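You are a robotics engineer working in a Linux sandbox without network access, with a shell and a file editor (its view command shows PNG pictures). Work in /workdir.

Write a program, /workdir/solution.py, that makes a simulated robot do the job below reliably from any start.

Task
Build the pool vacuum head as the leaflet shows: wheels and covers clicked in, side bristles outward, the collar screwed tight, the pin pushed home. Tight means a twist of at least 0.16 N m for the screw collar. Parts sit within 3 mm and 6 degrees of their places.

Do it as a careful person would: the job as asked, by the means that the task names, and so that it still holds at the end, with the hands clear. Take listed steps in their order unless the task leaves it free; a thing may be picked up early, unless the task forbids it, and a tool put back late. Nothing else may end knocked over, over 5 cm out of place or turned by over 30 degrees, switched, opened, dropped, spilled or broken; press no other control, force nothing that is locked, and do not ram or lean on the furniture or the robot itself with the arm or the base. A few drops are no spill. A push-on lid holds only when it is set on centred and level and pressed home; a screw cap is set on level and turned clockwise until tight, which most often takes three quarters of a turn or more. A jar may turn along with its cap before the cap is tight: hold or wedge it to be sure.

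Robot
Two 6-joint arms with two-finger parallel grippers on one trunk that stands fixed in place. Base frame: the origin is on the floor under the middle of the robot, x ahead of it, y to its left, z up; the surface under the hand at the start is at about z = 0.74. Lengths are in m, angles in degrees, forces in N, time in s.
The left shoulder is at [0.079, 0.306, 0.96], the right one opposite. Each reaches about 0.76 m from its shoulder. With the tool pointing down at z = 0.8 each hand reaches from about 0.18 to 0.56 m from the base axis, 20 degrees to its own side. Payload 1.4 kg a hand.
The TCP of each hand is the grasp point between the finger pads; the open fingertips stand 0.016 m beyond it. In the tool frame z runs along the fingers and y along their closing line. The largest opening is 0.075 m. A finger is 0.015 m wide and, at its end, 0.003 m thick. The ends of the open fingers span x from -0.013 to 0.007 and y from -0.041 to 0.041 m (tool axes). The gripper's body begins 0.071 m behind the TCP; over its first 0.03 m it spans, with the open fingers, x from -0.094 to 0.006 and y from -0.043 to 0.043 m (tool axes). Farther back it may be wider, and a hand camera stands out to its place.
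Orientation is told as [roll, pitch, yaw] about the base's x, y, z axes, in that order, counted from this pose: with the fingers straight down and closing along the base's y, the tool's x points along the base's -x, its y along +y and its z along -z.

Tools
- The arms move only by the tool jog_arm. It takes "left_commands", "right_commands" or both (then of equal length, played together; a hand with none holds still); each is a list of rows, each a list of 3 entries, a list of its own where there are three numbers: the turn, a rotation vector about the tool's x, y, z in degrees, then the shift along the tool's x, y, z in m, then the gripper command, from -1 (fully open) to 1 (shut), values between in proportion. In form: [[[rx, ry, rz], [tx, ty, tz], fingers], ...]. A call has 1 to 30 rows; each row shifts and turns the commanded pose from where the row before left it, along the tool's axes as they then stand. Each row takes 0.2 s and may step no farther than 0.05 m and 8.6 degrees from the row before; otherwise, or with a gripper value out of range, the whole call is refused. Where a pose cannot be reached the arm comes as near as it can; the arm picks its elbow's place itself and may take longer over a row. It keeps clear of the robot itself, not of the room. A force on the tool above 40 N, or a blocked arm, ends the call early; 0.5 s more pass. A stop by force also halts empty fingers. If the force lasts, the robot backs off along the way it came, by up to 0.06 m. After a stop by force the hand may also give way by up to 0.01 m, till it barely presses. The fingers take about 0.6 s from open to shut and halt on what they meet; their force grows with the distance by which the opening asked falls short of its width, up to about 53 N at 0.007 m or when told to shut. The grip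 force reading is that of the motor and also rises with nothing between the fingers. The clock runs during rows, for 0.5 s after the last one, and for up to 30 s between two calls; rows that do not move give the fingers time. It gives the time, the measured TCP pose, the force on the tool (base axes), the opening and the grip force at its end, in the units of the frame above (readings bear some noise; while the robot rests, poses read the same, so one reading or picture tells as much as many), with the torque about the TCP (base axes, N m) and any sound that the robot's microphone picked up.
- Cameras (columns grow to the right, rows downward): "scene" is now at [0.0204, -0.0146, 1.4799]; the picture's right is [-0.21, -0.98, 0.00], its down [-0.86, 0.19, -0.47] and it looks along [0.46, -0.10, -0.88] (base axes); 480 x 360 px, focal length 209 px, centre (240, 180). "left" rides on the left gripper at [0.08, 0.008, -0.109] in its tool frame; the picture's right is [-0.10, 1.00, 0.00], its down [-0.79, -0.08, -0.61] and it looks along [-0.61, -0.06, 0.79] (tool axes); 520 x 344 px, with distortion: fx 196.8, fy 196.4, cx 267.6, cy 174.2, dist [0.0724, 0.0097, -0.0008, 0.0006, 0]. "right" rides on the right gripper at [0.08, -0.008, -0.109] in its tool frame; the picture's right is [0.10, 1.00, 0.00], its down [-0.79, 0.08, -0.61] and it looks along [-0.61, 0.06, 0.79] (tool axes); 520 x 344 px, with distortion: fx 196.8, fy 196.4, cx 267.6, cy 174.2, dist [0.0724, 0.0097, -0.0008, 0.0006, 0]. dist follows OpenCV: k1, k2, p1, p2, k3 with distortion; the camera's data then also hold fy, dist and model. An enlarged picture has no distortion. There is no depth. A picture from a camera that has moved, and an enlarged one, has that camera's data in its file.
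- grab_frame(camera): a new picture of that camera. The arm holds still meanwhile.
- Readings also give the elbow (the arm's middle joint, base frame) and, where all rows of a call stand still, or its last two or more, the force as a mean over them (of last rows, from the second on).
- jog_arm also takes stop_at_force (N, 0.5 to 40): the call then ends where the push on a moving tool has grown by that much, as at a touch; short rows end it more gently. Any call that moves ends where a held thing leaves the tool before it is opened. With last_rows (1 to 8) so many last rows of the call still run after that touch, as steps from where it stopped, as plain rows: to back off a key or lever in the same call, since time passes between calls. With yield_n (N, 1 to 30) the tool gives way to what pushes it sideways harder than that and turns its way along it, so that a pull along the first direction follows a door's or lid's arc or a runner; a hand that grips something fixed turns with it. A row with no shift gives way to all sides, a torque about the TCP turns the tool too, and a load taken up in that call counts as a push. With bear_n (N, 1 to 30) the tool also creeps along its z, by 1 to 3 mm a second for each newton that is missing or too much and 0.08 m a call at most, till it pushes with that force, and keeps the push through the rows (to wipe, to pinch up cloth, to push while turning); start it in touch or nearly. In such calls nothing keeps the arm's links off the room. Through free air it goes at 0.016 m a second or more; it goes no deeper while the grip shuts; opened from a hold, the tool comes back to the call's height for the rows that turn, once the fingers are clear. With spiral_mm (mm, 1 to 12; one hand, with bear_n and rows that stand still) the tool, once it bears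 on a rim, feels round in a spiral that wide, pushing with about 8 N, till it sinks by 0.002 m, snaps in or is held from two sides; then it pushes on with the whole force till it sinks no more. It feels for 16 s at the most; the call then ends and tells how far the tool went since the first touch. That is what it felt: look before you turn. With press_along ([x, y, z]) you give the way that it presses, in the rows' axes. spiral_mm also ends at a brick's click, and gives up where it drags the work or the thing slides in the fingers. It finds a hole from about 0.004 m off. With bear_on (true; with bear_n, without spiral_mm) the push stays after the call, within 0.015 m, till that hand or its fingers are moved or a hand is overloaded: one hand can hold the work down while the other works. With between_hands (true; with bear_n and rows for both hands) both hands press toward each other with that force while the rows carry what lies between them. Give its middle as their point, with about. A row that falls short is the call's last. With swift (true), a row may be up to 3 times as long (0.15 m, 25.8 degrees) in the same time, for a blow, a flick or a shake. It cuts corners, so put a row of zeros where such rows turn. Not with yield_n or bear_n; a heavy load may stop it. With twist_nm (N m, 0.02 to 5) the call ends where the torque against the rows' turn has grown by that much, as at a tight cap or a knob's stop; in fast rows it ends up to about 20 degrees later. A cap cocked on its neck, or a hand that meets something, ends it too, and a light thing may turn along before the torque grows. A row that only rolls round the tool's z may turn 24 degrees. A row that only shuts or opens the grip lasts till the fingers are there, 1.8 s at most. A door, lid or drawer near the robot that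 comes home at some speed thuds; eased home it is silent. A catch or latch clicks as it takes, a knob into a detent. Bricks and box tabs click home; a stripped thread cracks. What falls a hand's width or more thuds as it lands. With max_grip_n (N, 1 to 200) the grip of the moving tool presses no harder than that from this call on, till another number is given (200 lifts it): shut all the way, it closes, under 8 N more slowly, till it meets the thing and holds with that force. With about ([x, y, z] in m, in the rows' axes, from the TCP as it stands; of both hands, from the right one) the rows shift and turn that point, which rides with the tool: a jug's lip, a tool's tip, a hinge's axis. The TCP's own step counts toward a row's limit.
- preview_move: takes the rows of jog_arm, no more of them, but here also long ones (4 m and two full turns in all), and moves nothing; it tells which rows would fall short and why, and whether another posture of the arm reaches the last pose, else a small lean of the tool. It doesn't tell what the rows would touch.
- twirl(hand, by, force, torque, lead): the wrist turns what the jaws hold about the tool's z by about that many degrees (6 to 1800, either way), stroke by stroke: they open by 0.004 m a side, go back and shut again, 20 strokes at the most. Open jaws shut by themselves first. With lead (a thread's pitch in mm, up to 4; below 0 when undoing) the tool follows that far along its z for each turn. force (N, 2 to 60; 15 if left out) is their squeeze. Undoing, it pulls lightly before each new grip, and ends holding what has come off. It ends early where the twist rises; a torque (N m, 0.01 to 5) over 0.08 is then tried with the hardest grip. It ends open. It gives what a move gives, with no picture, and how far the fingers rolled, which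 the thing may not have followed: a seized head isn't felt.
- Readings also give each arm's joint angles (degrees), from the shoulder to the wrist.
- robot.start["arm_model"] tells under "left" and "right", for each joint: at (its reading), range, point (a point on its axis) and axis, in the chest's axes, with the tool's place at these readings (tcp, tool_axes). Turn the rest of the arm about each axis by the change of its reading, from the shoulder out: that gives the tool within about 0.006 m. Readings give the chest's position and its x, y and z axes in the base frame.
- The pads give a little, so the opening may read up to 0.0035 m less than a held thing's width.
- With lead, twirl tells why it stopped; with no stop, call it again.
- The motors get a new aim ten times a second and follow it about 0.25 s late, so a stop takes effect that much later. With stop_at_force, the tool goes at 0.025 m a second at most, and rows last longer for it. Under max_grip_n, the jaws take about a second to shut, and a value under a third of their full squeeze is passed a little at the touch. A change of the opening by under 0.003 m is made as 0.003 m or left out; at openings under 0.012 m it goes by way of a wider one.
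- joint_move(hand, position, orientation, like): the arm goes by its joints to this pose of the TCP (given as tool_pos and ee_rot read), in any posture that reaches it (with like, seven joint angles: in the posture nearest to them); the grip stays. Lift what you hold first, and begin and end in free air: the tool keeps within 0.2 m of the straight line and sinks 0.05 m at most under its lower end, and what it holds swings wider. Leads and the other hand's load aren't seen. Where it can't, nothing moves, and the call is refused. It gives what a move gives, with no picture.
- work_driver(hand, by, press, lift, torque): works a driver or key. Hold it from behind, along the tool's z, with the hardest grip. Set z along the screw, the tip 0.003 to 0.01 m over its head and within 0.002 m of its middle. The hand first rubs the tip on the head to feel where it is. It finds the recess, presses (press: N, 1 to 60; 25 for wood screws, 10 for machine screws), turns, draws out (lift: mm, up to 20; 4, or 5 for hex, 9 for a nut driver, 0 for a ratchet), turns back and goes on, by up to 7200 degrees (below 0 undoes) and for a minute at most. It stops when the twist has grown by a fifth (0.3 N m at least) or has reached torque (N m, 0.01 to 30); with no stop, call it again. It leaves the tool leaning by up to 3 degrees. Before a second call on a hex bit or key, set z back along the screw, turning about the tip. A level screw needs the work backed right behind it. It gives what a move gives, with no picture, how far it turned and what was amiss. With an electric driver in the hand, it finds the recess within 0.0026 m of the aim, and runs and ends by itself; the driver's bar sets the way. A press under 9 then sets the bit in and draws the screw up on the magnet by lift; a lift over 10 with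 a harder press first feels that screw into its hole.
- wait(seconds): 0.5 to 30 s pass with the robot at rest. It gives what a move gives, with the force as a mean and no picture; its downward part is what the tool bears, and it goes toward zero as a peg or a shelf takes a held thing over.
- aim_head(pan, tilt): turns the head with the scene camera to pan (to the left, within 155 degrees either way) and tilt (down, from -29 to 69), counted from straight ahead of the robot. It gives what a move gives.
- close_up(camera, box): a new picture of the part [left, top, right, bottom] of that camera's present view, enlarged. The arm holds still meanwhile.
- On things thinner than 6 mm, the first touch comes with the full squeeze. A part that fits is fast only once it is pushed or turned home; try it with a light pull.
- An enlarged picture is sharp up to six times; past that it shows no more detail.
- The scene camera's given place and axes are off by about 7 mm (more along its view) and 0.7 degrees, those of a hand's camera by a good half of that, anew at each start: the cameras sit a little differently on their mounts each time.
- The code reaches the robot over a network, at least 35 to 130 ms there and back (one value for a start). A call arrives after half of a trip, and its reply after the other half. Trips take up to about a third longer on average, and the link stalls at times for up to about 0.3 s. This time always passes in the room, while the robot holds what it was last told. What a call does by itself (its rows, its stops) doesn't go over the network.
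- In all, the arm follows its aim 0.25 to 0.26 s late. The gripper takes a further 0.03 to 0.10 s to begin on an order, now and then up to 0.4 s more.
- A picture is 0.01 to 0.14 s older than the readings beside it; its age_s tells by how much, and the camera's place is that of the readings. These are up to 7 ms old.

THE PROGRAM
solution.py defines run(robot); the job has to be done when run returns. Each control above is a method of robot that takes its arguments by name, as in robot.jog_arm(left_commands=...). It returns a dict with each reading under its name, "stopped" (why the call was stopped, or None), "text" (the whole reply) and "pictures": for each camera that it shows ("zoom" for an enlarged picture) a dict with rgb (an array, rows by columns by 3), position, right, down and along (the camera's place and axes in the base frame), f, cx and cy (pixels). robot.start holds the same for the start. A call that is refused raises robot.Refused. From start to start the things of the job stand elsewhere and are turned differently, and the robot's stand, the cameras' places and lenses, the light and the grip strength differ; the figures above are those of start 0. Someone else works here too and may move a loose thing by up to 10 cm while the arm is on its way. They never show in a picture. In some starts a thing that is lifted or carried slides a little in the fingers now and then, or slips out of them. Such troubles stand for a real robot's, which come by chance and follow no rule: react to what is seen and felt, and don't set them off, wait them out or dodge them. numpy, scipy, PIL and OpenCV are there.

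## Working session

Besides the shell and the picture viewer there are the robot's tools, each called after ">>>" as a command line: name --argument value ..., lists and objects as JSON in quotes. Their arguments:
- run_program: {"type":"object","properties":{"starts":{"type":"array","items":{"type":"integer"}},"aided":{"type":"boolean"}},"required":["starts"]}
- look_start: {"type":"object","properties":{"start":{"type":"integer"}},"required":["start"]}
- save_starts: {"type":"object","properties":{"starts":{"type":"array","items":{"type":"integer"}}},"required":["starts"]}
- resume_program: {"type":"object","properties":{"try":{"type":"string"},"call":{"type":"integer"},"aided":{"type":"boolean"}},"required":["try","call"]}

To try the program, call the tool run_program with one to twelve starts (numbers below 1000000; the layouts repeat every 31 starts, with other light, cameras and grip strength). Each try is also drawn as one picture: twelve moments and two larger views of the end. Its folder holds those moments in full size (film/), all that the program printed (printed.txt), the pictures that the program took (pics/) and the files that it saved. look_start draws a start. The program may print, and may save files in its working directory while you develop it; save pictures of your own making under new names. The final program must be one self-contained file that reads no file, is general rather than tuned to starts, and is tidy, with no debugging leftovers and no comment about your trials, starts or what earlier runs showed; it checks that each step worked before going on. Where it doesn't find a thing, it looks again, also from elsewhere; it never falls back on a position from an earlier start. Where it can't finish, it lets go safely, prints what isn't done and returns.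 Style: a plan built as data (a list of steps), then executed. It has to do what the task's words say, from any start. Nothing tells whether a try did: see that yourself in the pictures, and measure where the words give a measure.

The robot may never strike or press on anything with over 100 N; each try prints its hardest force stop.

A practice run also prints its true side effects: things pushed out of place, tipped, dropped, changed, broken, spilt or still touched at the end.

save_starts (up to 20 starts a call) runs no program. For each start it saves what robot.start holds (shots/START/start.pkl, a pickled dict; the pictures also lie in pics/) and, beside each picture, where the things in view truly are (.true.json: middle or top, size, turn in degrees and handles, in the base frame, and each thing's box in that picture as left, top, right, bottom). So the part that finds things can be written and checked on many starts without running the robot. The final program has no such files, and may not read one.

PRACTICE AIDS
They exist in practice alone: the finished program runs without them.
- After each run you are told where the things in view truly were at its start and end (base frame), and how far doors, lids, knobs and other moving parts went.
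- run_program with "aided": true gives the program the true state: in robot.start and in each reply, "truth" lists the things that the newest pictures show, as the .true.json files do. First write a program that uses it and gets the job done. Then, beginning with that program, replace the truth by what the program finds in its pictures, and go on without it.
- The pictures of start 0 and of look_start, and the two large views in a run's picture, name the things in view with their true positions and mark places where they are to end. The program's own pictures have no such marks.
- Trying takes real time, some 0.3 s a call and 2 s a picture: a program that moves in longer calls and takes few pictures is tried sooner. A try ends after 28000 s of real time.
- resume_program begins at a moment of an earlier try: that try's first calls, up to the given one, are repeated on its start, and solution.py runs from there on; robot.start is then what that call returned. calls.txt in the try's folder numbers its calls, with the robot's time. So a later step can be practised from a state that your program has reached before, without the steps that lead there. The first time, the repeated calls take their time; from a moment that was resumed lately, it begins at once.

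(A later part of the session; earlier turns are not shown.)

```bash
cd /workdir && cat src/a_geometry.py src/c_vision.py
```

```text
import cv2
import numpy as np
from scipy.spatial import ConvexHull
from scipy.spatial.transform import Rotation

MM = 1e-3
DEG = np.pi / 180
TABLE = 0.74
UP = np.array([0.0, 0.0, 1.0])
DOWN = np.diag([-1.0, 1.0, -1.0])


# ---------------------------------------------------------------- geometry

def rot(v):
    """The rotation matrix of a rotation vector."""
    a = np.sqrt(v[0] ** 2 + v[1] ** 2 + v[2] ** 2) + 1e-12
    K = np.array([[0, -v[2], v[1]], [v[2], 0, -v[0]], [-v[1], v[0], 0]]) / a
    return np.eye(3) + np.sin(a) * K + (1 - np.cos(a)) * K @ K


def rx(a):
    return rot((a, 0, 0))


def ry(a):
    return rot((0, a, 0))


def rz(a):
    return rot((0, 0, a))


def rotvec(R):
    return Rotation.from_matrix(R).as_rotvec()


def angle(R):
    return np.arccos(np.clip((np.trace(R) - 1) / 2, -1, 1))


def turn_onto(a, b):
    """The least rotation that takes direction a to direction b."""
    v = np.cross(a, b)
    return rot(unit(v) * np.arctan2(norm(v), np.dot(a, b)))


def norm(v):
    return float(np.linalg.norm(v))


def unit(v):
    return np.asarray(v) / (norm(v) + 1e-12)


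def pose(p=(0, 0, 0), R=None):
    T = np.eye(4)
    T[:3, 3] = p
    if R is not None:
        T[:3, :3] = R
    return T


def inv(T):
    return pose(-T[:3, :3].T @ T[:3, 3], T[:3, :3].T)


def shifted(T, d):
    return pose(T[:3, 3] + d, T[:3, :3])


def turned(T, R):
    """The pose T turned about its own origin by R, given in the outer frame."""
    return pose(T[:3, 3], R @ T[:3, :3])


def apply(T, P):
    return P @ T[:3, :3].T + T[:3, 3]


def offset(A, B):
    """Shift and turn, in the outer frame, that take pose A to pose B."""
    return np.r_[B[:3, 3] - A[:3, 3], rotvec(B[:3, :3] @ A[:3, :3].T)]


def moved(T, x):
    return pose(T[:3, 3] + x[:3], rot(x[3:]) @ T[:3, :3])


def circle(n, start=0.0):
    a = (np.arange(n) + start) * 2 * np.pi / n
    return np.c_[np.cos(a), np.sin(a)]


def grid(*axes):
    return np.stack(np.meshgrid(*axes, indexing='ij'), -1).reshape(-1, len(axes))


AXES = {'z': np.eye(3), 'x': np.eye(3)[[2, 0, 1]], 'y': np.eye(3)[[1, 2, 0]]}


class Shape:
    """Convex solids, which hide what is behind them, and the edges that a picture shows. Built in mm."""

    def __init__(self):
        self.corners, self.planes, self.lines, self.rims, self.barrels = [], [], [], [], []

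    def solid(self, points):
        points = np.array(points, float) * MM
        planes = ConvexHull(points).equations
        self.corners.append(points)
        self.planes.append(planes[np.unique(planes.round(6), axis=0, return_index=True)[1]].astype(np.float32))

    def path(self, points):
        points = np.array(points, float) * MM
        self.lines += zip(points, points[1:])

    def loop(self, points):
        self.path([*points, points[0]])

    def prism(self, outline, axis, lo, hi, edges=True):
        a, b = (np.array([[u, v, w] for u, v in outline], float) @ AXES[axis].T for w in (lo, hi))
        self.solid(np.r_[a, b])
        if edges:
            self.loop(a)
            self.loop(b)
            self.lines += zip(a * MM, b * MM)

    def box(self, x, y, z, edges=True):
        self.prism([(x[0], y[0]), (x[1], y[0]), (x[1], y[1]), (x[0], y[1])], 'z', *z, edges)

    def rim(self, r, height, axis='z', at=(0, 0)):
        self.rims.append((AXES[axis], np.array([*at, height]) * MM, r * MM))

    def drum(self, r, lo, hi, axis='z', at=(0, 0), rims=(0, 1), bore=0):
        """A cylinder, or a tube where a bore is given."""
        ring = circle(16)
        if bore:
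            for a, b in zip(ring, np.roll(ring, 1, 0)):
                self.prism(np.array([a * r, b * r, b * bore * 1.02, a * bore * 1.02]) + at, axis, lo, hi, False)
        else:
            self.prism(ring * r + at, axis, lo, hi, False)
        for i in rims:
            self.rim(r, (lo, hi)[i], axis, at)
        self.barrels.append((AXES[axis], np.array(at) * MM, r * MM, lo * MM, hi * MM))

    def samples(self, eye, gap):
        """Points on the edges and on the outlines of round sides as seen from eye, and their tangents."""
        lines, points, tangents = list(self.lines), [], []
        for A, at, r, lo, hi in self.barrels:
            e = (eye @ A)[:2] - at
            for side in (-1, 1):
                a = np.arctan2(e[1], e[0]) + side * np.arccos(r / max(norm(e), r * 1.001))
                c = at + r * np.array([np.cos(a), np.sin(a)])
                lines.append((A @ [*c, lo], A @ [*c, hi]))
        a, b = np.array(lines).transpose(1, 0, 2)
        length = np.linalg.norm(b - a, axis=1)
        n = np.floor(length / gap + 0.37).astype(int)
        i = np.repeat(np.arange(len(n)), n)
        t = (np.arange(n.sum()) - np.repeat(np.cumsum(n) - n, n) + 0.5) / n[i]
        points.append(a[i] + t[:, None] * (b - a)[i])
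        tangents.append((b - a)[i] / length[i, None])
        for A, centre, r in self.rims:
            c = circle(max(6, int(2 * np.pi * r / gap)), 0.3)
            points.append((centre + r * c @ np.eye(3)[:2]) @ A.T)
            tangents.append(c @ [[0, 1, 0], [-1, 0, 0]] @ A.T)
        return np.vstack(points), np.vstack(tangents)

    def hides(self, P, eye, grow=-0.12 * MM):
        """Which of the points P a solid, grown by so much, hides from eye."""
        if not len(P) or not self.planes:
            return np.zeros(len(P), bool)
        E = np.vstack(self.planes) - np.float32([0, 0, 0, grow])
        first = np.cumsum([0] + [len(e) for e in self.planes[:-1]])
        a = E[:, :3] @ P.T.astype(np.float32) + E[:, 3:]
        b = (E[:, :3] @ eye.astype(np.float32) + E[:, 3])[:, None]
        t = a / np.where(a == b, np.float32(1e-9), a - b)
        enter = np.maximum.reduceat(np.where(a > 0, np.where(b > 0, 9, t), 0), first)
        leave = np.minimum.reduceat(np.where(b > 0, t, 1), first)
        return (enter < leave).any(0)


# ---------------------------------------------------------------- pictures

def ramp(v, lo, hi):
    return np.clip((v - lo) / (hi - lo), 0, 1)


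def given_pose(shot):
    axes = np.array([shot['right'], shot['down'], shot['along']]).T
    return pose(shot['position'], Rotation.from_matrix(axes).as_matrix())


class Picture:
    """A picture without distortion, taken from pose T, of things about `distance` away."""

    def __init__(self, shot, T, distance):
        self.rgb, self.f, self.T, self.distance = shot['rgb'], shot['f'], T, distance
        self.centre = np.array([shot['cx'], shot['cy']]) - 0.5
        self.size = np.array(self.rgb.shape[1::-1])
        self.image = cv2.GaussianBlur(np.sqrt(self.rgb.astype(np.float32) + 4) * 16, (0, 0), 0.7)
        self.maps = {}

    def pixels(self, C):
        return C[..., :2] / np.maximum(C[..., 2:], 1e-3) * self.f + self.centre

    def project(self, P):
        return self.pixels(apply(inv(self.T), P))

    def rays(self, u):
        return np.concatenate([(u - self.centre) / self.f, np.ones_like(u[..., :1])], -1) @ self.T[:3, :3].T

    def on_plane(self, u, point, normal=UP):
        rays = self.rays(u)
        return self.T[:3, 3] + rays * (np.dot(point - self.T[:3, 3], normal) / (rays @ normal))[..., None]

    def scale(self, point):
        """Pixels to the metre at that point."""
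        return self.f / max(0.08, self.T[:3, 2] @ (point - self.T[:3, 3]))

    def grain(self):
        """Two maps that tell the direction of edges: cosine and sine of twice its angle, faded where there is none."""
        if 'grain' not in self.maps:
            soft = cv2.GaussianBlur(self.image, (0, 0), 0.9)
            gx, gy = cv2.Sobel(soft, -1, 1, 0) / 8, cv2.Sobel(soft, -1, 0, 1) / 8
            xx, yy, xy = (gx * gx).sum(2), (gy * gy).sum(2), (gx * gy).sum(2)
            self.maps['grain'] = (xx - yy) / (xx + yy + 30), 2 * xy / (xx + yy + 30)
        return self.maps['grain']

    def tone(self, name):
        """How well each pixel has the named colour (0 to 1), taking the table around it as a neutral grey."""
        if name not in self.maps:
            if 'relative' not in self.maps:
                small = cv2.resize(self.rgb, None, fx=0.125, fy=0.125, interpolation=cv2.INTER_AREA)
                plain = (np.ptp(small, axis=2) < 0.22 * small.max(2)) & (small.max(2) > 70)
                small[~plain] = np.median(small[plain], 0) if plain.any() else 150
                ground = cv2.medianBlur(small, min(99, int(0.008 * self.f / self.distance) * 2 + 1))
                ground = cv2.resize(cv2.blur(ground.astype(np.float32), (3, 3)), tuple(self.size))
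                r, g, b = cv2.split(np.log((self.image / 16) ** 2 + 6) - np.log(ground + 10))
                self.maps['relative'] = g, r - g, g - b
            self.maps[name] = TONES[name](*self.maps['relative']).astype(np.float32)
        return self.maps[name]

    def cover(self, shape, T):
        """The pixels that the shape's solids cover."""
        mask = np.zeros(self.rgb.shape[:2], np.uint8)
        for corners in shape.corners:
            u = np.clip(self.project(apply(T, corners)), -4000, 4000)
            cv2.fillConvexPoly(mask, cv2.convexHull(np.round(u * 16).astype(np.int32)), 1, shift=4)
        return mask


def neutral(red, yellow):
    return ramp(np.hypot(red, yellow), 0.35, 0.2)


TONES = {
    'blue': lambda light, red, yellow: ramp(-red - yellow, 0.35, 0.7),
    'yellow': lambda light, red, yellow: ramp(yellow - red, 0.3, 0.55) * ramp(red, 0.6, 0.45),
    'orange': lambda light, red, yellow: ramp(red, 0.38, 0.55) * ramp(yellow - 0.5 * red, -0.1, 0.1),
    'red': lambda light, red, yellow: ramp(red, 0.5, 0.8) * ramp(yellow - 0.5 * red, 0.1, -0.1),
    'card': lambda light, red, yellow: ramp(red + yellow, 0.3, 0.5) * ramp(red, 0.6, 0.45) * ramp(yellow, 1.0, 0.8),
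    'white': lambda light, red, yellow: ramp(light, -0.02, 0.2) * neutral(red, yellow),
    'grey': lambda light, red, yellow: ramp(-light - 3 * yellow, 0.15, 0.4) * neutral(red, yellow),
    'dark': lambda light, red, yellow: ramp(-light - 2 * yellow, 0.25, 0.6) * ramp(abs(red), 0.5, 0.3),
}


def visible(shape, T, pic, others=(), gap=5):
    """Edge points of the shape at T that the picture shows, gap pixels apart: points, pixels and normals there."""
    eye, M = apply(inv(T), pic.T[:3, 3]), inv(pic.T) @ T
    P, tangent = shape.samples(eye, gap / pic.scale(T[:3, 3]))
    C = apply(M, P)
    u = pic.pixels(C)
    i = np.flatnonzero((C[:, 2] > 0.02) & (u > 3).all(1) & (u < pic.size - 4).all(1))
    for other, at in others:
        i = i[~other.hides(apply(inv(at) @ T, P[i]), apply(inv(at), pic.T[:3, 3]), 0.6 * MM)]
    i = i[~shape.hides(P[i], eye)]
    t = (pic.pixels(C[i] + 1e-4 * tangent[i] @ M[:3, :3].T) - u[i]) * C[i, 2:] / (1e-4 * pic.f)
    length = np.linalg.norm(t, axis=1)
    keep = length > 0.2
    return P[i[keep]], u[i[keep]], t[keep, ::-1] * [-1, 1] / length[keep, None]


def read(image, u):
    return image[tuple(np.clip(np.round(u).astype(int), 0, np.array(image.shape[1::-1]) - 1).T[::-1])]


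def window_sum(image, u, weights, reach):
    """For every shift within reach, the weighted sum of the image at the shifted pixels u."""
    if not len(u):
        return np.zeros((2 * reach + 1, 2 * reach + 1), np.float32)
    u = np.round(u).astype(int)
    lo, hi = u.min(0), u.max(0) + 1
    kernel = np.zeros((hi - lo)[::-1], np.float32)
    np.add.at(kernel, tuple((u - lo).T[::-1]), weights)
    patch = cv2.warpAffine(image, np.float32([[1, 0, reach - lo[0]], [0, 1, reach - lo[1]]]),
                           tuple(hi - lo + 2 * reach), flags=cv2.INTER_NEAREST)
    return cv2.matchTemplate(patch, kernel, cv2.TM_CCORR)


def likeness(shape, tone, T, pic, others=(), reach=0):
    """For every shift within reach: how well the shape's edges, and the colour step at its outline, suit the picture."""
    _, u, n = visible(shape, T, pic, others, 3)
    if len(u) < 8:
        return np.zeros((2, 2 * reach + 1, 2 * reach + 1))
    cos, sin = pic.grain()
    edges = (window_sum(cos, u, n[:, 0] ** 2 - n[:, 1] ** 2, reach) + window_sum(sin, u, 2 * n[:, 0] * n[:, 1], reach))
    mask = pic.cover(shape, T)
    inward = read(mask, u + 2 * n).astype(np.float32) - read(mask, u - 2 * n)
    colour = window_sum(pic.tone(tone), np.r_[u + 2 * n, u - 2 * n], np.r_[inward, -inward], reach)
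    return np.array([edges / len(u), colour / max(8, abs(inward).sum())])


def search(shape, tone, guesses, pic, others, reach, normal=UP):
    """Slides each guessed pose by up to reach (m) in the plane of that normal; gives (score, pose), best first."""
    found = []
    for T in guesses:
        pixels = int(np.ceil(reach * pic.scale(T[:3, 3])))
        fall = np.linspace(-1, 1, 2 * pixels + 1) ** 2
        score = likeness(shape, tone, T, pic, others, pixels).sum(0) - 0.04 * (fall + fall[:, None])
        shift = np.array(np.unravel_index(score.argmax(), score.shape)[::-1]) - pixels
        seen = visible(shape, T, pic, (), 12)[0]
        middle = apply(T, seen.mean(0)) if len(seen) else T[:3, 3]
        found.append((score.max(), shifted(T, pic.on_plane(pic.project(middle) + shift, middle, normal) - middle)))
    return sorted(found, key=lambda f: -f[0])


def edge_marks(image, u, n, reach):
    """The strongest steps of colour along the normals n: their offsets in pixels and their strengths."""
    along = np.arange(-reach - 2, reach + 3, dtype=np.float32)
    steps = []
    for side in (-1.5, 0, 1.5):
        xy = ((u + side * n[:, ::-1] * [1, -1])[:, None] + along[:, None] * n[:, None]).astype(np.float32)
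        v = cv2.remap(image, xy, None, cv2.INTER_LINEAR, borderMode=cv2.BORDER_REPLICATE).reshape(*xy.shape[:2], -1)
        steps.append((v[:, 2:] - v[:, :-2]) / 2)
    m = np.linalg.norm(sum(steps) / 3, axis=2) - 0.5 * np.linalg.norm(steps[0] - steps[2], axis=2)
    a, b, c = m[:, :-2], m[:, 1:-1], m[:, 2:]
    peak = np.where((b > a) & (b >= c) & (b > 1.6), b, 0)
    place = along[2:-2] + np.clip(0.5 * (a - c) / np.minimum(a - 2 * b + c, -1e-6), -0.5, 0.5)
    best = np.argsort(-peak * np.exp(-0.5 * (along[2:-2] / reach) ** 2), axis=1)[:, :4]
    return np.take_along_axis(place, best, 1), np.take_along_axis(peak, best, 1)


def choose_marks(residual, strength, sigma):
    """For each edge point the mark that suits it best: its residual and its weight."""
    weight = strength / (strength + 5) * np.exp(-0.5 * (residual / sigma) ** 2)
    best = weight.argmax(1)[:, None]
    return np.take_along_axis(residual, best, 1)[:, 0], np.take_along_axis(weight, best, 1)[:, 0]


def slopes(pic, T, P, n):
    """The pixels of the shape's points P, and how a shift and a turn of the shape move them along their normals."""
    arms = P @ T[:3, :3].T
    C = apply(inv(pic.T), arms + T[:3, 3])
    g = np.c_[n, -(n * C[:, :2]).sum(1) / C[:, 2]] * (pic.f / C[:, 2:]) @ pic.T[:3, :3].T
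    return pic.pixels(C), np.c_[g, np.cross(arms, g)]


def belief(shift, turn, R=np.eye(3)):
    """The information matrix of a pose that is known to so many mm and degrees along and about the axes R."""
    A = np.kron(np.eye(2), R)
    return A @ np.diag(np.r_[np.ones(3) * shift * MM, np.ones(3) * turn * DEG] ** -2) @ A.T


def fit(shape, T, pics, info, others=(), reaches=(3, 1.2, 0.5), prior=None, tone=None):
    """Moves the shape till its edges lie on those of the pictures, or of a tone in them, which are sought within
    the reaches (mm) in turn. Gives the pose, how well it fits (0 to 1) and its information matrix."""
    prior = T if prior is None else prior
    H, quality = info, 0.0
    for reach in reaches:
        marks = []
        for pic in pics:
            P, u, n = visible(shape, T, pic, others)
            pixels = max(2, round(reach * MM * pic.scale(T[:3, 3])))
            if len(P):
                image = pic.tone(tone) * 80 if tone else pic.image
                marks.append((pic, P, u, n, pixels, *edge_marks(image, u, n, pixels)))
        for share in np.geomspace(0.6, 0.25, 5) if marks else ():
            H, b, weights = info.copy(), info @ offset(T, prior), []
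            for pic, P, u, n, pixels, place, strength in marks:
                now, J = slopes(pic, T, P, n)
                sigma = max(0.7, share * pixels)
                residual, weight = choose_marks(place - ((now - u) * n).sum(1)[:, None], strength, sigma)
                k = weight / (2 * sigma) ** 2
                H += (J.T * k) @ J
                b += J.T @ (k * residual)
                weights.append(weight)
            T = moved(T, np.linalg.solve(H, b))
            quality = np.concatenate(weights).sum() / max(30, sum(map(len, weights)))
    return T, quality, H
```

```bash
cd /workdir && cat dev/lib2.py dev/draw.py dev/parts.py dev/h1.py
```

```text
import os,pickle,glob,sys,time
_d=os.path.dirname(os.path.abspath(__file__))
for _f in ('a_geometry.py','c_vision.py'): exec(open(os.path.join(_d,'../src',_f)).read())
exec(open(os.path.join(_d,'draw.py')).read())
np.set_printoptions(precision=2,suppress=True,linewidth=200)
def draw(pic,items,scale=1,others=(),gap=4):
    im=cv2.resize(pic.rgb,None,fx=scale,fy=scale,interpolation=cv2.INTER_CUBIC).copy()
    for k,(shape,T) in enumerate(items):
        for p in visible(shape,T,pic,others,gap)[1]: cv2.circle(im,tuple(np.round(((p+0.5)*scale-0.5)*16).astype(int)),8,[(255,0,0),(0,255,0),(255,0,255),(0,255,255)][k%4],-1,cv2.LINE_AA,4)
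    return im
def label(im,t): cv2.putText(im,t,(3,14),0,.5,(0,0,0),3); cv2.putText(im,t,(3,14),0,.5,(255,255,0),1); return im
def crop(im,u,w,h): return cv2.warpAffine(im,np.float32([[1,0,w/2-u[0]],[0,1,h/2-u[1]]]),(w,h),flags=cv2.INTER_NEAREST)
def save(fn,ims,cols=3):
    h=max(i.shape[0] for i in ims); w=max(i.shape[1] for i in ims); M=np.zeros((h*-(-len(ims)//cols),w*cols,3),np.uint8)
    for k,i in enumerate(ims): M[k//cols*h:k//cols*h+i.shape[0],k%cols*w:k%cols*w+i.shape[1]]=i
    cv2.imwrite(fn,M[...,::-1])
def scatter(x,y,c=None,title='',size=(250,170),line=False):
    x=np.array(x,float);y=np.array(y,float); im=np.full((size[1],size[0],3),255,np.uint8)
    X=10+(x-x.min())/(np.ptp(x)+1e-9)*(size[0]-20); Y=size[1]-18-(y-y.min())/(np.ptp(y)+1e-9)*(size[1]-40)
    for i in range(len(x)):
        cv2.circle(im,(int(X[i]),int(Y[i])),2,(0,0,0) if c is None else (220,0,0) if c[i]>0 else (0,0,220),-1)
        if line and i: cv2.line(im,(int(X[i-1]),int(Y[i-1])),(int(X[i]),int(Y[i])),(120,120,120),1)
    cv2.putText(im,'%s y %.2f..%.2f'%(title,y.min(),y.max()),(3,12),0,.4,(0,0,0)); cv2.putText(im,'x %.3g..%.3g'%(x.min(),x.max()),(3,size[1]-3),0,.4,(0,0,0)); im[:,-1]=0; im[-1]=0
    return im
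G0=dict(
wheel=dict(r=20,h=7,b=1,ri=16.5,ar=3,al=17,hr=7,hh=7),
weight=dict(x=14.8,y=26.8,z=8.4,lx=4.6,ly=12.5),
cover=dict(x=18.5,y=30.5,z=7.8),
brush=dict(x=28.5,y=8.7,z=12.5,bx=26,by=22.5,b0=-10,b1=3),
ring=dict(r=21.5,ri=17,z=2.5),
swivel=dict(r=19.5,ri=17,z=29.5,fr=21.5,fh=3),
collar=dict(r=27.5,ri=20.5,z=11,t=3),
fork=dict(z=62,r=14,ri=11.5,px=11,p0=6.5,p1=12,ph=45,bx=11,bh=6,hz=34,hr=4.4),
pin=dict(x=7.7,y=9.5,r=4,l=38,t=39.5,tr=2.5))
def wheel(g):
    s=Shape(); s.drum(g.r,-g.h+g.b,g.h-g.b,'y'); s.drum(g.ar,-g.al,g.al,'y')
    for k in(-1,1): s.rim(g.ri,k*g.h,'y'); s.rim(g.r-g.b,k*g.h,'y')
    s.prism(circle(16)*(g.r-g.b),'y',-g.h,g.h,False); return s
def weight(g):
    s=Shape(); s.box((-g.x,g.x),(-g.y,g.y),(-g.z,g.z)); return s
def cover(g):
    s=Shape(); s.box((-g.x,g.x),(-g.y,g.y),(-g.z,g.z)); return s
def brush(g):
    s=Shape(); s.box((-g.x,g.x),(-g.y,g.y),(-g.z,g.z)); s.box((-g.bx,g.bx),(g.y,g.by),(g.b0,g.b1)); return s
def ring(g):
    s=Shape(); s.drum(g.r,-g.z,g.z,bore=g.ri); s.rim(g.ri,g.z); s.rim(g.ri,-g.z); return s
def swivel(g):
    s=Shape(); s.drum(g.r,-g.z+g.fh,g.z); s.drum(g.fr,-g.z,-g.z+g.fh); s.rim(g.ri,g.z); return s
def collar(g):
    s=Shape(); s.drum(g.r,-g.z,g.z); s.rim(g.ri,g.z); return s
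def fork(g):
    s=Shape(); z=-g.z+g.ph; s.drum(g.r,z+g.bh,g.z); s.rim(g.ri,g.z); s.box((-g.bx,g.bx),(-g.p1,g.p1),(z,z+g.bh))
    for k in(-1,1): s.box((-g.px,g.px),(k*g.p0,k*g.p1),(-g.z,z)); s.rim(g.hr,k*g.p1,'y',(-g.z+g.hz,0))
    return s
def pin(g):
    s=Shape(); s.box((-g.x,g.x),(-g.y,g.y),(-g.x,g.x)); s.drum(g.r,g.y,g.l,'y',rims=(0,)); s.rim(g.tr,g.t,'y'); return s
def build(k,g): return globals()[k](type('G',(),g))
TONE=dict(wheel='white',weight='grey',cover='yellow',brush='dark',ring='red',swivel='white',collar='dark',fork='white',pin='orange')
def fingers(w):
    s=Shape()
    for k in(-1,1):
        def P(pts): return [(x,k*(w*500+t),z) for x,t,z in pts]
        s.solid(P([(7,0,16),(7.8,2.6,15.7),(-3.5,0,16),(-3.5,2.6,15.7),(8.2,0,-12),(8.2,7.4,-12.3),(-28,0,-12),(-28,5,-12)]))
        s.solid(P([(8.2,0,-12),(8.2,7.4,-12.3),(-28,0,-12),(-28,5,-12),(8.5,22,-47.6),(8.5,1,-71),(8.5,24,-71),(-60,2,-47),(-60,15,-47),(-60,2,-71),(-60,15,-71)]))
    return s
from lib2 import *
exec(open('parts.py').read())
def tool(r,s): return pose(r[s+'_tool_pos'],Rotation.from_euler('xyz',r[s+'_ee_rot'],degrees=True).as_matrix()@DOWN)
def half(z,k): return dict(z,rgb=cv2.resize(z['rgb'],None,fx=k,fy=k,interpolation=cv2.INTER_AREA),f=z['f']*k,cx=z['cx']*k,cy=z['cy']*k)
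V={k:[] for k in G0}; names={'weight cover':'cover','fork pin':'pin','vacuum wheel':'wheel','ballast weight':'weight','slip ring':'ring','hose swivel':'swivel','side brush':'brush'}
for st in(13,2,3):
    for e in pickle.load(open(f'../runs/006_start{st}/log.pkl','rb'))['log']:
        if e['tag']!='deck': t=e['tag'][1]; V[names[t['name']]].append(dict(z=e['z'][1],c=np.array(t['centre']),tool=tool(e['r'],e['side'])))
for st in(2,12):
    D=pickle.load(open(f'../runs/007_start{st}/log.pkl','rb'))
    for p in D['pics']:
        if p['tag'] in('fork','collar','wheel'):
            z=p['z']; pic=Picture(z,given_pose(z),.2); tr=D['start']['truth']
            if p['tag']=='collar': m=cv2.blur(pic.tone('dark')*(pic.cover(fingers(.075),tool(p['r'],p['side']))==0),(110,110)); m[:,:250]=0; m[290:]=0; c=pic.on_plane(np.array(np.unravel_index(m.argmax(),m.shape)[::-1],float),np.array([0,0,.751]))
            else: c=np.array([t['centre'] for t in tr if t['name']=='pole fork' and p['tag']=='fork' or p['tag']=='wheel' and 'wheel' in t['name'] and t['centre'][2]<.759][0])
            V[p['tag']].append(dict(z=z,c=c,tool=tool(p['r'],p['side'])))
F=fingers(.075)
for k in V:
    s=build(k,G0[k]); t0=time.time()
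    for v in V[k]:
        z=v['z']; v['pic']=pic=Picture(z,given_pose(z),.2); sm=Picture(half(z,.5),pic.T,.2); v['others']=oth=[(F,v['tool'])]
        R0=rx(57*DEG) if k=='wheel' and v['c'][2]<.759 else np.eye(3)
        H=[pose(v['c'],rz(a*DEG)@R0) for a in (range(0,360,12) if k in('wheel','brush','pin') else range(0,180,12) if k in('weight','cover','fork') else [0])]
        R=[fit(s,T,[pic],belief(12,5),oth,(5,3,2,1.2,.6)) for sc,T in search(s,TONE[k],H,sm,oth,.04)[:3]]
        v['T'],v['q'],_=max(R,key=lambda r:r[1])
    print(k,np.array([v['q'] for v in V[k]]),'%.1fs'%(time.time()-t0))
pickle.dump({k:[{a:b for a,b in v.items() if a not in('pic','others')} for v in V[k]] for k in V},open('../tmp/h1.pkl','wb'))
```

```bash
cd /workdir && cat dev/base.py dev/shapes.py dev/geofit.py dev/g7.py dev/g11.py dev/f1.py dev/v4.py dev/g13.py dev/g4.py; ls start0/pics shots/0 shots/0/pics
```

```text
import pickle, time
import numpy as np
from scipy.spatial.transform import Rotation as Rot

DOWN = np.diag([-1.0, 1.0, -1.0])
JOINTS = [0, 1, 3, 4, 5, 6]

def rotv(v):
    v = np.asarray(v, float); a = np.linalg.norm(v)
    K = np.array([[0, -v[2], v[1]], [v[2], 0, -v[0]], [-v[1], v[0], 0]])
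    if a < 1e-9: return np.eye(3) + K
    return np.eye(3) + np.sin(a) / a * K + (1 - np.cos(a)) / a ** 2 * K @ K
def logr(R): return Rot.from_matrix(R).as_rotvec()
def pose(p=(0,0,0), R=None):
    T = np.eye(4); T[:3, 3] = p
    if R is not None: T[:3, :3] = R
    return T
def inv(T): return pose(-T[:3, :3].T @ T[:3, 3], T[:3, :3].T)
def rpy(r): return Rot.from_euler('xyz', r, degrees=True).as_matrix() @ DOWN
def to_rpy(R): return Rot.from_matrix(R @ DOWN).as_euler('xyz', degrees=True)

def Rx(a): return rotv([a, 0, 0])
def Ry(a): return rotv([0, a, 0])
def Rz(a): return rotv([0, 0, a])
def wrap(a): return (a + np.pi) % (2 * np.pi) - np.pi

class Chain:
    """An arm's joints: a turntable, three hinges in one plane and a wrist whose two axes cross."""
    def __init__(s, m, chest):
        q = np.radians(m['at'])[JOINTS]; s.lim = np.radians(m['range'])[JOINTS]
        pt = np.array(m['point'])[JOINTS] + chest; ax = np.array(m['axis'])[JOINTS]
        s.m = -np.sign(ax[0, 2]); s.root = np.array([pt[0, 0], pt[0, 1], pt[1, 2]])
        W = pt[4] + ax[4] * (ax[4] @ (pt[5] - pt[4]))
        out = Rz(-s.m * q[0])[:, 0]; k = np.diff([[out @ (p - s.root), p[2] - s.root[2]] for p in (s.root, *pt[1:4], W)], axis=0)
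        s.r0 = k[0, 0]; s.L = np.hypot(*k[1:].T); s.bend = np.arctan2(*k[2]) - q[1] - q[2]
        s.tcp = np.array(m['tool_axes']) @ (np.array(m['tcp']) + chest - W)
    def fk(s, q, jac=False):
        A = Rz(-s.m * q[0]); a = np.cumsum(q[1:4]) + [0, s.bend, 0]
        P = s.root + np.cumsum([[s.r0, 0, 0], *(np.c_[np.sin(a), 0 * a, np.cos(a)] * s.L[:, None])], axis=0) @ A.T
        B = A @ Ry(a[2] - np.pi); C = B @ Rx(s.m * (q[4] - np.pi / 2)); R = C @ Rz(s.m * q[5]) @ DOWN
        T = pose(P[3] + R @ s.tcp, R)
        if not jac: return T
        ax = np.array([[0, 0, -s.m], A[:, 1], A[:, 1], A[:, 1], s.m * B[:, 0], s.m * C[:, 2]])
        return T, np.vstack([np.cross(ax, T[:3, 3] - np.array([s.root, *P, P[3]])).T, ax.T])
    def ik(s, T):
        """Joint angles for a tool pose, and how far (rad) the tightest joint is from its end."""
        W = T[:3, 3] - T[:3, :3] @ s.tcp - s.root; psi = np.arctan2(W[1], W[0])
        M = Rz(-psi) @ T[:3, :3] @ DOWN
        pitch = np.arctan2(M[0, 2], M[2, 2]) + np.pi; side = -np.arcsin(np.clip(M[1, 2], -1, 1)); roll = np.arctan2(M[1, 0], M[1, 1])
        r = np.hypot(W[0], W[1]) - s.r0 - s.L[2] * np.sin(pitch); z = W[2] - s.L[2] * np.cos(pitch)
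        c = (r * r + z * z - s.L[0] ** 2 - s.L[1] ** 2) / (2 * s.L[0] * s.L[1]); e = np.arccos(np.clip(c, -1, 1))
        q2 = np.arctan2(r, z) - np.arctan2(s.L[1] * np.sin(e), s.L[0] + s.L[1] * np.cos(e)); q3 = e - s.bend
        q = np.array([-s.m * psi, q2, q3, wrap(pitch - q2 - q3), np.pi / 2 + s.m * side, s.m * roll])
        return q, min((q - s.lim[:, 0]).min(), (s.lim[:, 1] - q).min(), e - 0.2 if c < 1 else -0.2 - (c - 1))

class Arm:
    def __init__(s, robot, side):
        s.robot = robot; s.side = side; st = robot.start
        s.chain = Chain(st['arm_model'][side], np.array(st['chest position']))
        s.take(st); s.cmd = s.T.copy(); s.grip = -1.0
    def take(s, r):
        s.r = r; k = s.side + '_'
        s.T = pose(r[k + 'tool_pos'], rpy(r[k + 'ee_rot'])); s.q = np.radians(np.array(r[k + 'joint angles'])[JOINTS])
        s.width = r[k + 'gripper_width']; s.F = np.array(r[k + 'wrist_force']); s.M = np.array(r[k + 'moment'])
    def rows(s, A, B, step=0.03, turn=7.0, nmin=1):
        v = logr(A[:3, :3].T @ B[:3, :3]); d = B[:3, 3] - A[:3, 3]
        n = int(max(nmin, np.ceil(np.linalg.norm(d) / step), np.ceil(np.degrees(np.linalg.norm(v)) / turn)))
        return [[np.degrees(v / n).tolist(), ((A[:3, :3] @ rotv(v * i / n)).T @ d / n).tolist(), s.grip] for i in range(n)]
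    def run(s, rows, **kw):
        for i in range(0, len(rows), 30):
            r = s.robot.jog_arm(**{s.side + '_commands': rows[i:i + 30]}, **kw); s.take(r)
            bad = r['stopped'] or [v for k, v in r.items() if 'out of reach' in k]
            if bad: print('STOP', bad); s.jm(s.T); break
        return r
    def still(s, n=1): return [[[0, 0, 0], [0, 0, 0], s.grip]] * n
    def go(s, *Ts, rest=2, **kw):
        rows = []
        for T in Ts: rows += s.rows(s.cmd, T, **kw); s.cmd = T.copy()
        return s.run(rows + s.still(rest))
    def swing(s, q1, rest=2):
        q0 = s.chain.ik(s.cmd)[0]; n = int(np.abs(q1 - q0).max() / np.radians(6)) + 1; R = []
        for i in range(1, n + 1):
            T = s.chain.fk(q0 + (q1 - q0) * i / n); R += s.rows(s.cmd, T, step=.049, turn=8.5); s.cmd = T
        return s.run(R + s.still(rest))
    def jm(s, T):
        r = s.robot.joint_move(hand=s.side, position=T[:3, 3].tolist(), orientation=to_rpy(T[:3, :3]).tolist()); s.take(r); s.cmd = T.copy(); return r
def campose(p): return pose(p['position'], Rot.from_matrix(np.array([p['right'], p['down'], p['along']]).T).as_matrix())
def proj(p, X):
    c = (np.atleast_2d(X) - p['position']) @ campose(p)[:3, :3]
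    x = c[:, :2] / c[:, 2:]
    if 'dist' in p:
        k1, k2, p1, p2, k3 = p['dist']; r2 = (x ** 2).sum(1)[:, None]; a, b = x[:, :1], x[:, 1:]
        x = x * (1 + k1 * r2 + k2 * r2 ** 2) + np.c_[2 * p1 * a * b + p2 * (r2 + 2 * a * a), p1 * (r2 + 2 * b * b) + 2 * p2 * a * b]
    return x * [p['f'], p.get('fy', p['f'])] + [p['cx'], p['cy']]
def park(arms):
    rows={}
    for a in arms:
        q1=np.radians([-125,-20,130,65,90,-20]); 
        n=int(np.abs(q1-a.q).max()/np.radians(6.5))+1; R=[]; 
        for i in range(1,n+1):
            T=a.chain.fk(a.q+(q1-a.q)*i/n); R+=a.rows(a.cmd,T,step=.049,turn=8.5); a.cmd=T
        rows[a.side]=R
    n=max(len(v) for v in rows.values())
    for a in arms: rows[a.side]+=a.still(n+1-len(rows[a.side]))
    for i in range(0,n+1,30):
        r=arms[0].robot.jog_arm(**{k+'_commands':v[i:i+30] for k,v in rows.items()})
        for a in arms: a.take(r)
        for k in r:
            if 'reach' in k: print(k,r[k])
DECK=dict(hx=75,hy=180,th=5.6,sy=134,sx=36,sw=8.5,sl=21.5,fy=77,fl=30.7,fw=18.7,fh=5,ft=3.3,fc=1.3,fch=2,ty=169,tt=1.95,tl=22,tH=17.2,br=21.85,bh=32.6,sr=16.45,sh=47.1,si=13.3,lx=54,lw=10.8,lt=5.9,lh=43.85,tr=22.1,t0=16,cy0=8.9,cy1=17.2,cg=3.8,ct=4.25,cc=1.6,cch=2.3,ch=10.6,gx=11.67,gt=2.5,gw=12.3,gh=15.6,py=18.7,pt=3.55,pw=5.6,ph=39.65,hz=34.2,hr=4.4,cy2=17.4,t1=29.7,s1=45.5,s2=15.3)
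def wall(s,axis,inner,sg,t,h,c,ch,lo,hi,z0=0):
    o=[(inner,z0),(inner+sg*t,z0),(inner+sg*t,h),(inner+sg*c,h),(inner,h-ch)]
    s.prism(o if axis=='x' else [(b,a) for a,b in o],axis,lo,hi)
def deck_shape(g=DECK,level=9):
    g=type('G',(),g); s=Shape()
    s.loop([(-g.hx,-g.hy,0),(g.hx,-g.hy,0),(g.hx,g.hy,0),(-g.hx,g.hy,0)])
    if level>0:
        s.loop([(-g.hx,-g.hy,-g.th),(g.hx,-g.hy,-g.th),(g.hx,g.hy,-g.th),(-g.hx,g.hy,-g.th)])
        s.box((-g.hx,g.hx),(-g.hy,g.hy),(-g.th,0),False)
    for a in(-1,1):
        for b in(-1,1):
            x,y=a*g.sx,b*g.sy
            s.loop([(x-g.sl,y-g.sw,0),(x+g.sl,y-g.sw,0),(x+g.sl,y+g.sw,0),(x-g.sl,y+g.sw,0)])
            if level>0:
                for c in(-1,1):
                    wall(s,'x',y+c*g.cy1,c,g.ct,g.ch,g.cc,g.cch,x-g.cg-g.ct,x+g.cg+g.ct)
                    for d in(-1,1): wall(s,'y',x+d*g.cg,d,g.ct,g.ch,g.cc,g.cch,y+c*g.cy0,y+c*g.cy2)
                y=b*g.fy
                for c in(-1,1):
                    wall(s,'x',y+c*(g.fl-g.ft),c,g.ft,g.fh,g.fc,g.fch,x-g.fw,x+g.fw)
                    wall(s,'y',x+c*(g.fw-g.ft),c,g.ft,g.fh,g.fc,g.fch,y-g.fl+g.ft,y+g.fl-g.ft)
        if level>0:
            s.box((-g.tl,g.tl),(a*g.ty-g.tt,a*g.ty+g.tt),(0,g.tH))
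            s.box((g.lx+a*g.gx,g.lx+a*(g.gx+g.gt)),(-g.gw,g.gw),(0,g.gh))
            s.rim(g.hr,a*g.lt,'y',(g.hz,g.lx))
    if level>0:
        s.round(g.br,0,g.t0,rims=(0,)); s.round(g.tr,g.t0,g.t1,rims=(1,)); s.round(g.br,g.t1,g.bh,rims=(1,)); s.round(g.sr,g.bh,g.s1); s.round(g.s2,g.s1,g.sh,rims=(1,)); s.barrels.pop(); s.rim(g.si,g.sh)
        s.box((g.lx-g.lw,g.lx+g.lw),(-g.lt,g.lt),(0,g.lh))
        s.box((g.lx-g.pw,g.lx+g.pw),(g.py,g.py+g.pt),(0,g.ph))
    return s
def hand_shape(w):
    s=Shape(); h=w*500
    for sg in(-1,1):
        s.solid([(x,sg*(h+t),z) for x,t,z in [(-3,0,16),(3,0,16),(0,3,16),(7,0,0),(-13,0,0),(-3,7,0),(6,0,-71),(-60,0,-71),(6,30,-71),(-60,30,-71)]])
    s.box((-94,8),(-50,50),(-140,-68),False)
    return s
from lib import *
def geofit(build,g,free,views,reach,iters=4,gap=1.37e-3,prior=1.5,pinfo=None):
    """views: list of dict(T, pics, others)."""
    g=dict(g); n=len(free); g0=np.array([g[k] for k in free],float)
    pinfo=np.diag([1/.01**2]*3+[1/.05**2]*3) if pinfo is None else pinfo
    for it in range(iters):
        s=build(g); sp=[build({**g,k:g[k]+1e-3}) for k in free]; blocks=[]
        for v in views:
            rows=[]; dP=None
            for pic in v['pics']:
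                gp=gap*(3 if pic.f<300 else 1)
                P,u,nn,i=visible(s,v['T'],pic,v['others'],gap=gp)
                if len(P)==0: continue
                eye=apply(inv(v['T']),pic.T[:3,3]); N=len(s.samples(eye,gp)[0])
                _,J=slopes(pic,v['T'],P,nn); Jg=np.zeros((len(P),n))
                for j,x in enumerate(sp):
                    Q=x.samples(eye,gp)[0]
                    if len(Q)==N: Jg[:,j]=np.clip(((Q[i]-P)*J[:,:3]).sum(1)/1e-3,-50,50)
                rch=int(max(2,round(reach*pic.f/900)))
                off,w=edge_marks(pic.img,u,nn,rch); rows.append((J,Jg,off,w,np.full(len(P),float(rch))))
            blocks.append([np.concatenate(x) for x in zip(*rows)] if rows else None)
        xg=np.zeros(n); xs=[np.zeros(6) for _ in views]; cur=np.array([g[k] for k in free])
        for f in np.geomspace(.6,.25,5):
            S=np.eye(n)/prior**2; bs=(g0-cur)/prior**2; keep=[]; Q=[]
            for B,x,v in zip(blocks,xs,views):
                if B is None: keep.append(None); continue
                J,Jg,off,w,rch=B; pred=J@x+Jg@xg; sig=np.maximum(.6,f*rch)[:,None]
                r,like=pick_marks(off-pred[:,None],w,sig); k=like/(4*sig[:,0]**2); y=r+pred; Q.append(like); v['q']=like.mean()
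                H=(J.T*k)@J+v.get('info',pinfo); C=(J.T*k)@Jg; b=J.T@(k*y); Hi=np.linalg.inv(H)
                S+=(Jg.T*k)@Jg-C.T@Hi@C; bs=bs+Jg.T@(k*y)-C.T@Hi@b; keep.append((Hi,C,b))
            xg=np.linalg.solve(S,bs); xs=[np.zeros(6) if K is None else K[0]@(K[2]-K[1]@xg) for K in keep]
        for k,d in zip(free,xg): g[k]=float(g[k]+d)
        for v,x in zip(views,xs): v['T']=v['T']@twist(x)
    print('reach',reach,'q %.3f'%np.concatenate(Q).mean())
    return g
def pg(g): return 'dict('+','.join('%s=%.2f'%kv for kv in g.items())+')'
from lib import *
ALL=pickle.load(open('../tmp/g6.pkl','rb'))
def feats(ch,X,q,dq,which):
    T,J=ch.fk(q,True); R=T[:3,:3]; p=T[:3,3]; F=[];S=[]
    def sk(v): return np.array([[0,-v[2],v[1]],[v[2],0,-v[0]],[-v[1],v[0],0]])
    def add(M,s): F.append(M); S.extend([s]*M.shape[1] if np.isscalar(s) else s)
    if 'q' in which: add(J,.05)
    if 'b' in which: add(J*np.clip(dq/np.radians([.3,1,1,.8,.8,.8]),-1,1),.003)
    if 'm' in which: add(np.vstack([R,0*R]),.005); add(np.vstack([-sk(R@X[:3,3]*-1)@R,R]),.006)
    if 'M' in which: add(np.vstack([0*R,R]),.05)
    if 't' in which: add(np.vstack([np.eye(3),0*R]),.01)
    if 'r' in which: add(np.vstack([-sk(p-ch.root),np.eye(3)]),.03)
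    if 'W' in which: add(np.vstack([0*R,np.eye(3)]),.05)
    if 'g' in which: add(J[:,1:4]*(-J[2,1:4]),.05)
    if 's' in which: add(J*(q-np.radians([45,35,80,60,90,0])),.02)
    if 'l' in which:
        a=np.cumsum(q[1:4])+[0,ch.bend,0]; add(np.vstack([Rz(-ch.m*q[0])@np.array([np.sin(a),0*a,np.cos(a)]),0*R]),.004)
    return np.hstack(F),np.array(S)
for which in('qm','qmb','qmbt','qmbtr','qmbM','qmbW','qmbtg','qmbtl','qmbts','qmbtM','qmbtMW','qmbtrMWgsl','mbtMW'):
    o=[]
    for key,(V,X,ch) in ALL.items():
        A=[];Y=[]
        for q,Ct,dq,k in V:
            T=ch.fk(q); Tt=Ct@inv(X); F,S=feats(ch,X,q,dq,which); A.append(F); Y.append(np.r_[Tt[:3,3]-T[:3,3],logr(Tt[:3,:3]@T[:3,:3].T)])
        A=np.array(A);Y=np.array(Y); w=np.array([1/.0007]*3+[1/.003]*3); E=[]
        for i in range(len(A)):
            k=np.arange(len(A))!=i; a=(A[k]*w[:,None]).reshape(-1,len(S)); x=np.linalg.solve(a.T@a+np.diag(1/S**2),a.T@(Y[k]*w).ravel()); E.append(Y[i]-A[i]@x)
        E=np.array(E); o.append('%.2f/%.2f'%(np.median(np.linalg.norm(E[:,:3],axis=1))*1e3,np.degrees(np.median(np.linalg.norm(E[:,3:],axis=1)))))
        if which in('qmbt',): print('   ',key,np.degrees(x[:6]),np.degrees(x[6:12]),x[12:15]*1e3,np.degrees(x[15:18]),x[18:]*1e3, 'raw',Y.mean(0)[:3]*1e3)
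    print(which.ljust(12),o)
from lib import *
side='right'
def fineq(ch,r):
    T=pose(r[side+'_tool_pos'],rpy(r[side+'_ee_rot'])); q=np.radians(r[side+'_joint angles'])[JOINTS]
    F,J=ch.fk(q,True); e=np.r_[T[:3,3]-F[:3,3],logr(T[:3,:3]@F[:3,:3].T)]; W=np.diag([1/6e-5**2]*3+[1/5e-4**2]*3)
    return q+np.linalg.solve(J.T@W@J+np.eye(6)/5e-4**2,J.T@W@e),T
def load(st):
    D=pickle.load(open(f'../runs/008_start{st}/log.pkl','rb')); ch=Chain(D['start']['arm_model'][side],np.array(D['start']['chest position']))
    for e in D['log']: e['q'],e['T']=fineq(ch,e['r']); e['qc']=ch.ik(e['cmd'])[0]
    return D,ch
if __name__=='__main__':
  ims=[]
  for st in(2,13,5):
    D,ch=load(st)
    for sg in(1,-1):
      for j in range(6):
        L=[e for e in D['log'] if e['tag']==('fine',j,sg)]
        ims.append(scatter([np.degrees(e['qc'][j]) for e in L],[np.degrees(e['q'][j]) for e in L],title='J%d %+d b%.2f'%(j+1,sg,np.degrees(L[0]['qc'][j]-L[0]['q'][j])),line=True,size=(250,150)))
    for n in(2,5):
        L=[e for e in D['log'] if e['tag']==('rep',n)]; d=np.degrees([e['qc']-e['q'] for e in L]); P=np.array([e['cmd'][:3,3]-e['T'][:3,3] for e in L])*1e3
        print(st,n,d.mean(0),d.std(0),P.std(0))
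  save('../tmp/a.png',ims,6)
from lib import *
from scipy.optimize import least_squares
from scipy.spatial import cKDTree
P=[p for p in pickle.load(open('../tmp/p7.pkl','rb')) if p['tag']=='finger']
V=[]
for k,p in enumerate(P):
    s=p['side']; r=p['r']; T=pose(r[s+'_tool_pos'],rpy(r[s+'_ee_rot'])); pic=Picture(p['z']); pic.T=inv(T)@pic.T; w=r[s+'_gripper_width']
    V.append((k//6,w,pic))
def lines(G,w):
    out=[]
    for sg in(-1,1):
        Q=G*[1,sg,1]*1e-3+[0,sg*w/2,0]
        out+=[(Q[i],Q[j],sg,side) for i,j,side in[(0,1,1),(1,2,1),(2,3,1),(3,4,1),(0,5,-1),(5,6,-1),(6,7,-1),(7,8,-1)] if side>0 or w>.018]
    return out
G=np.array([(7,.1,16),(7,2.6,15.9),(7,7.4,-12),(7,22,-47),(7,23,-52),(4.8,0,16),(-3.3,0,15.7),(-16,0,1.6),(-45,2,-30)],float)
X=np.zeros((4,6)); X[:,:3]=np.array([[2,-1.1,-.7],[-2.3,.2,-4.2],[4,1.8,-4],[-7,-3.5,3.7]])*1e-3; W=np.zeros(24)
def pts(G,X,h,w,pic):
    U=[];N=[];I=[]
    for n,(a,b,sg,side) in enumerate(lines(G,w)):
        m=[2,10,14,4,1,4,6,14][n%(8 if w>.018 else 4)]; t=(np.arange(m)+.5)/m; u=pic.project(apply(twist(X[h]),a+t[:,None]*(b-a))); d=np.diff(pic.project(apply(twist(X[h]),np.array([a,b]))),axis=0)[0]; d/=np.linalg.norm(d)
        U.append(u); N.append(np.tile([d[1]*sg*side,-d[0]*sg*side],(m,1)))
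    return np.vstack(U),np.vstack(N)
for reach in(14,14,10,10,6,4,3,3):
    data=[]
    for (h,w,pic),dw in zip(V,W):
        u,n=pts(G,X,h,w+dw*1e-3,pic); off,wt=edge_marks(pic.img,u,n,reach,K=1,floor=10); ok=(wt[:,0]>(12 if reach<8 else 25))&(u>3).all(1)&(u<pic.size-4).all(1); data.append((u+n*off,n,ok))
    def res(x):
        g=x[:27].reshape(9,3); Y=x[27:51].reshape(4,6)*1e-3; R=[]
        for (h,w,pic),(u,n,ok),dw in zip(V,data,x[51:]): R.append((((pts(g,Y,h,w+dw*1e-3,pic)[0]-u)*n).sum(1))[ok])
        return np.r_[np.concatenate(R),(g-G).ravel()*.3,(Y/([.003]*3+[.005]*3)).ravel(),(g[0,[0,2]]-[7,16])*20,(g[4,2]+52),(g[8,2]+30),x[51:]*3]
    s=least_squares(res,np.r_[G.ravel(),X.ravel()*1e3,W],loss='cauchy',f_scale=max(.7,reach/4),max_nfev=8); G=s.x[:27].reshape(9,3); W=s.x[51:]; X=s.x[27:51].reshape(4,6)*1e-3; print(reach,np.median(abs(s.fun)))
print(G); print(W.reshape(4,6)); print(X*1e3)
ims=[]
for h,w,pic in [V[i] for i in(0,3,8,12,17,20)]:
    im=pic.rgb.copy()
    for u in pts(G,X,h,w,pic)[0]: cv2.circle(im,tuple(np.round(u).astype(int)),1,(255,0,0),-1)
    ims.append(im)
save('../tmp/a.png',ims,3)
from lib import *
import glob
def mosaic(tiles):
    t0=tiles[0]; rgb=np.vstack([np.hstack([t['rgb'] for t in tiles[i:i+4]]) for i in(0,4)]); return dict(t0,rgb=rgb)
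if __name__=='__main__':
  ims=[]
  for f in sorted(glob.glob('../runs/009*/scene.pkl'))[:12:2]+['../runs/009_start41/scene.pkl']:
    D=pickle.load(open(f,'rb')); m=mosaic(D['tiles']); ims.append(cv2.resize(m['rgb'],None,fx=.42,fy=.42,interpolation=cv2.INTER_AREA))
  print([(t['cx'],t['cy'],t['f']) for t in D['tiles']][:5]); save('../tmp/a.png',ims,2)
from g11 import *
import sys
s0=deck_shape(DECK,level=0); s1=deck_shape(DECK); G=0.05/2**.5
def coarse(pic,Td,oth):
    rgb=pic.rgb.astype(np.float32); blue=np.clip(((rgb[...,2]-rgb[...,0])/(rgb[...,2]+rgb[...,0]+30)-0.1)*400,0,80)
    import copy; best=None; p2=copy.copy(pic); p2.img=cv2.GaussianBlur(blue,(0,0),.7); info=np.diag([1/.015**2]*3+[1/.07**2]*3)
    for roll in np.radians([-6,-3,0,3,6]):
        T=pic.T@pose(R=rotv([0,0,roll]))@inv(pic.T)@Td
        d,sc,um=shift_search(s0,T,pic,oth,35,blue)
        a=pic.ray(um)[0];b=pic.ray(um+d)[0]; v=np.cross(a,b)/np.linalg.norm(a)/np.linalg.norm(b)
        T=pose(pic.T[:3,3])@pose(R=rotv(v))@pose(-pic.T[:3,3])@T
        T,q,H,n=fit(s0,T,[p2],info,oth,(16,10,6,3)); T,q,H,n=fit(s0,T,[pic],info,oth,(3,2))
        if best is None or q*n>best[1]*best[2]: best=(T,q,n)
    return best[0]
st=int(sys.argv[1]); D,ch=load(st); info=np.diag([1/.004**2]*3+[1/.02**2]*3)
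c=[t for t in D['start']['truth'] if 'deck' in t['name']][0]['centre']; Td=pose([0.3457+G*round((c[0]-.3457)/G),G*round(c[1]/G),0.756]); out=[]; ims=[]
for e in D['log']:
    if 'z' in e:
        oth=[(hand_shape(e['r']['right_gripper_width']),e['T'],0.005)]; pic=Picture(e['z'])
        if 'w' in e:
            w=Picture(e['w']); T=coarse(w,Td,oth); T=fit(s1,T,[w,pic],info,oth,(4,3,2),gap_px=7)[0]
        if 'w' in e: Tref=T
        d,sc,um=shift_search(s1,Tref,pic,oth,16); a=pic.ray(um)[0];b=pic.ray(um+d)[0]; dist=(pic.T[2,3]-.756)/-a[2]
        T=pose((b-a)*dist)@Tref
        T,q,H,n=fit(s1,T,[pic],np.diag([1/.004**2]*3+[1/.01**2]*3),oth,(3,2),gap_px=6); e['D']=T; e['Q']=q; e['cam']=pic.T
        if 'w' in e or q<.4 and len(ims)<8: ims.append(draw(pic,[(s1,T)],1,oth))
        del e['z']; e.pop('w',0)
print(np.percentile([e['Q'] for e in D['log'] if 'Q' in e],[0,10,50,90]))
save(f'../tmp/t{st}.png',ims,4); pickle.dump(D,open(f'../tmp/g13_{st}.pkl','wb'))
from geofit import *
g=DECK
s0=deck_shape(g,level=0); s1=deck_shape(g); HS=hand_shape(.075); G=0.05/2**.5; out={}
for st in(13,2,3):
    D=pickle.load(open(f'../runs/006_start{st}/log.pkl','rb')); c=[t for t in D['start']['truth'] if 'deck' in t['name']][0]['centre']
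    Td=pose([0.3457+G*round((c[0]-.3457)/G),G*round(c[1]/G),0.756]); last={}
    for k,e in enumerate(D['log']):
        if e['tag']!='deck': continue
        s=e['side']; r=e['r']; Tt=pose(r[s+'_tool_pos'],rpy(r[s+'_ee_rot'])); oth=[(HS,Tt,0.005)]
        pics=[Picture(z) for z in e['z']]; pic=pics[0]; rgb=pic.rgb.astype(np.float32)
        blue=np.clip(((rgb[...,2]-rgb[...,0])/(rgb[...,2]+rgb[...,0]+30)-0.1)*400,0,80)
        best=None; p2=Picture(e['z'][0]); p2.img=cv2.GaussianBlur(blue,(0,0),.7); info=np.diag([1/.015**2]*3+[1/.07**2]*3)
        for roll in np.radians([-6,-3,0,3,6]):
            T=pic.T@pose(R=rotv([0,0,roll]))@inv(pic.T)@Td
            d,sc,um=shift_search(s0,T,pic,oth,35,blue)
            a=pic.ray(um)[0];b=pic.ray(um+d)[0]; v=np.cross(a,b)/np.linalg.norm(a)/np.linalg.norm(b)
            T=pose(pic.T[:3,3])@pose(R=rotv(v))@pose(-pic.T[:3,3])@T
            T,q,H,n=fit(s0,T,[p2],info,oth,(16,10,6,3))
            T,q,H,n=fit(s0,T,[pic],info,oth,(3,2))
            if best is None or q*n>best[1]*best[2]: best=(T,q,n)
        T,q,H,n=fit(s1,best[0],pics,info,oth,(4,3,2),gap_px=7)
        out[st,k]=dict(T=T,q=q,n=n,Td=Td,H=H)
    0 and print(st,[round(float(v['q']),2) for kk,v in out.items() if kk[0]==st])
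pickle.dump(out,open('../tmp/g4.pkl','wb'))
shots/0:
pics
start.pkl

shots/0/pics:
000_left.json
000_left.png
000_left.true.json
000_right.json
000_right.png
000_right.true.json
000_scene.json
000_scene.png
000_scene.true.json

start0/pics:
000_left.json
000_left.png
000_right.json
000_right.png
000_scene.json
000_scene.png
```

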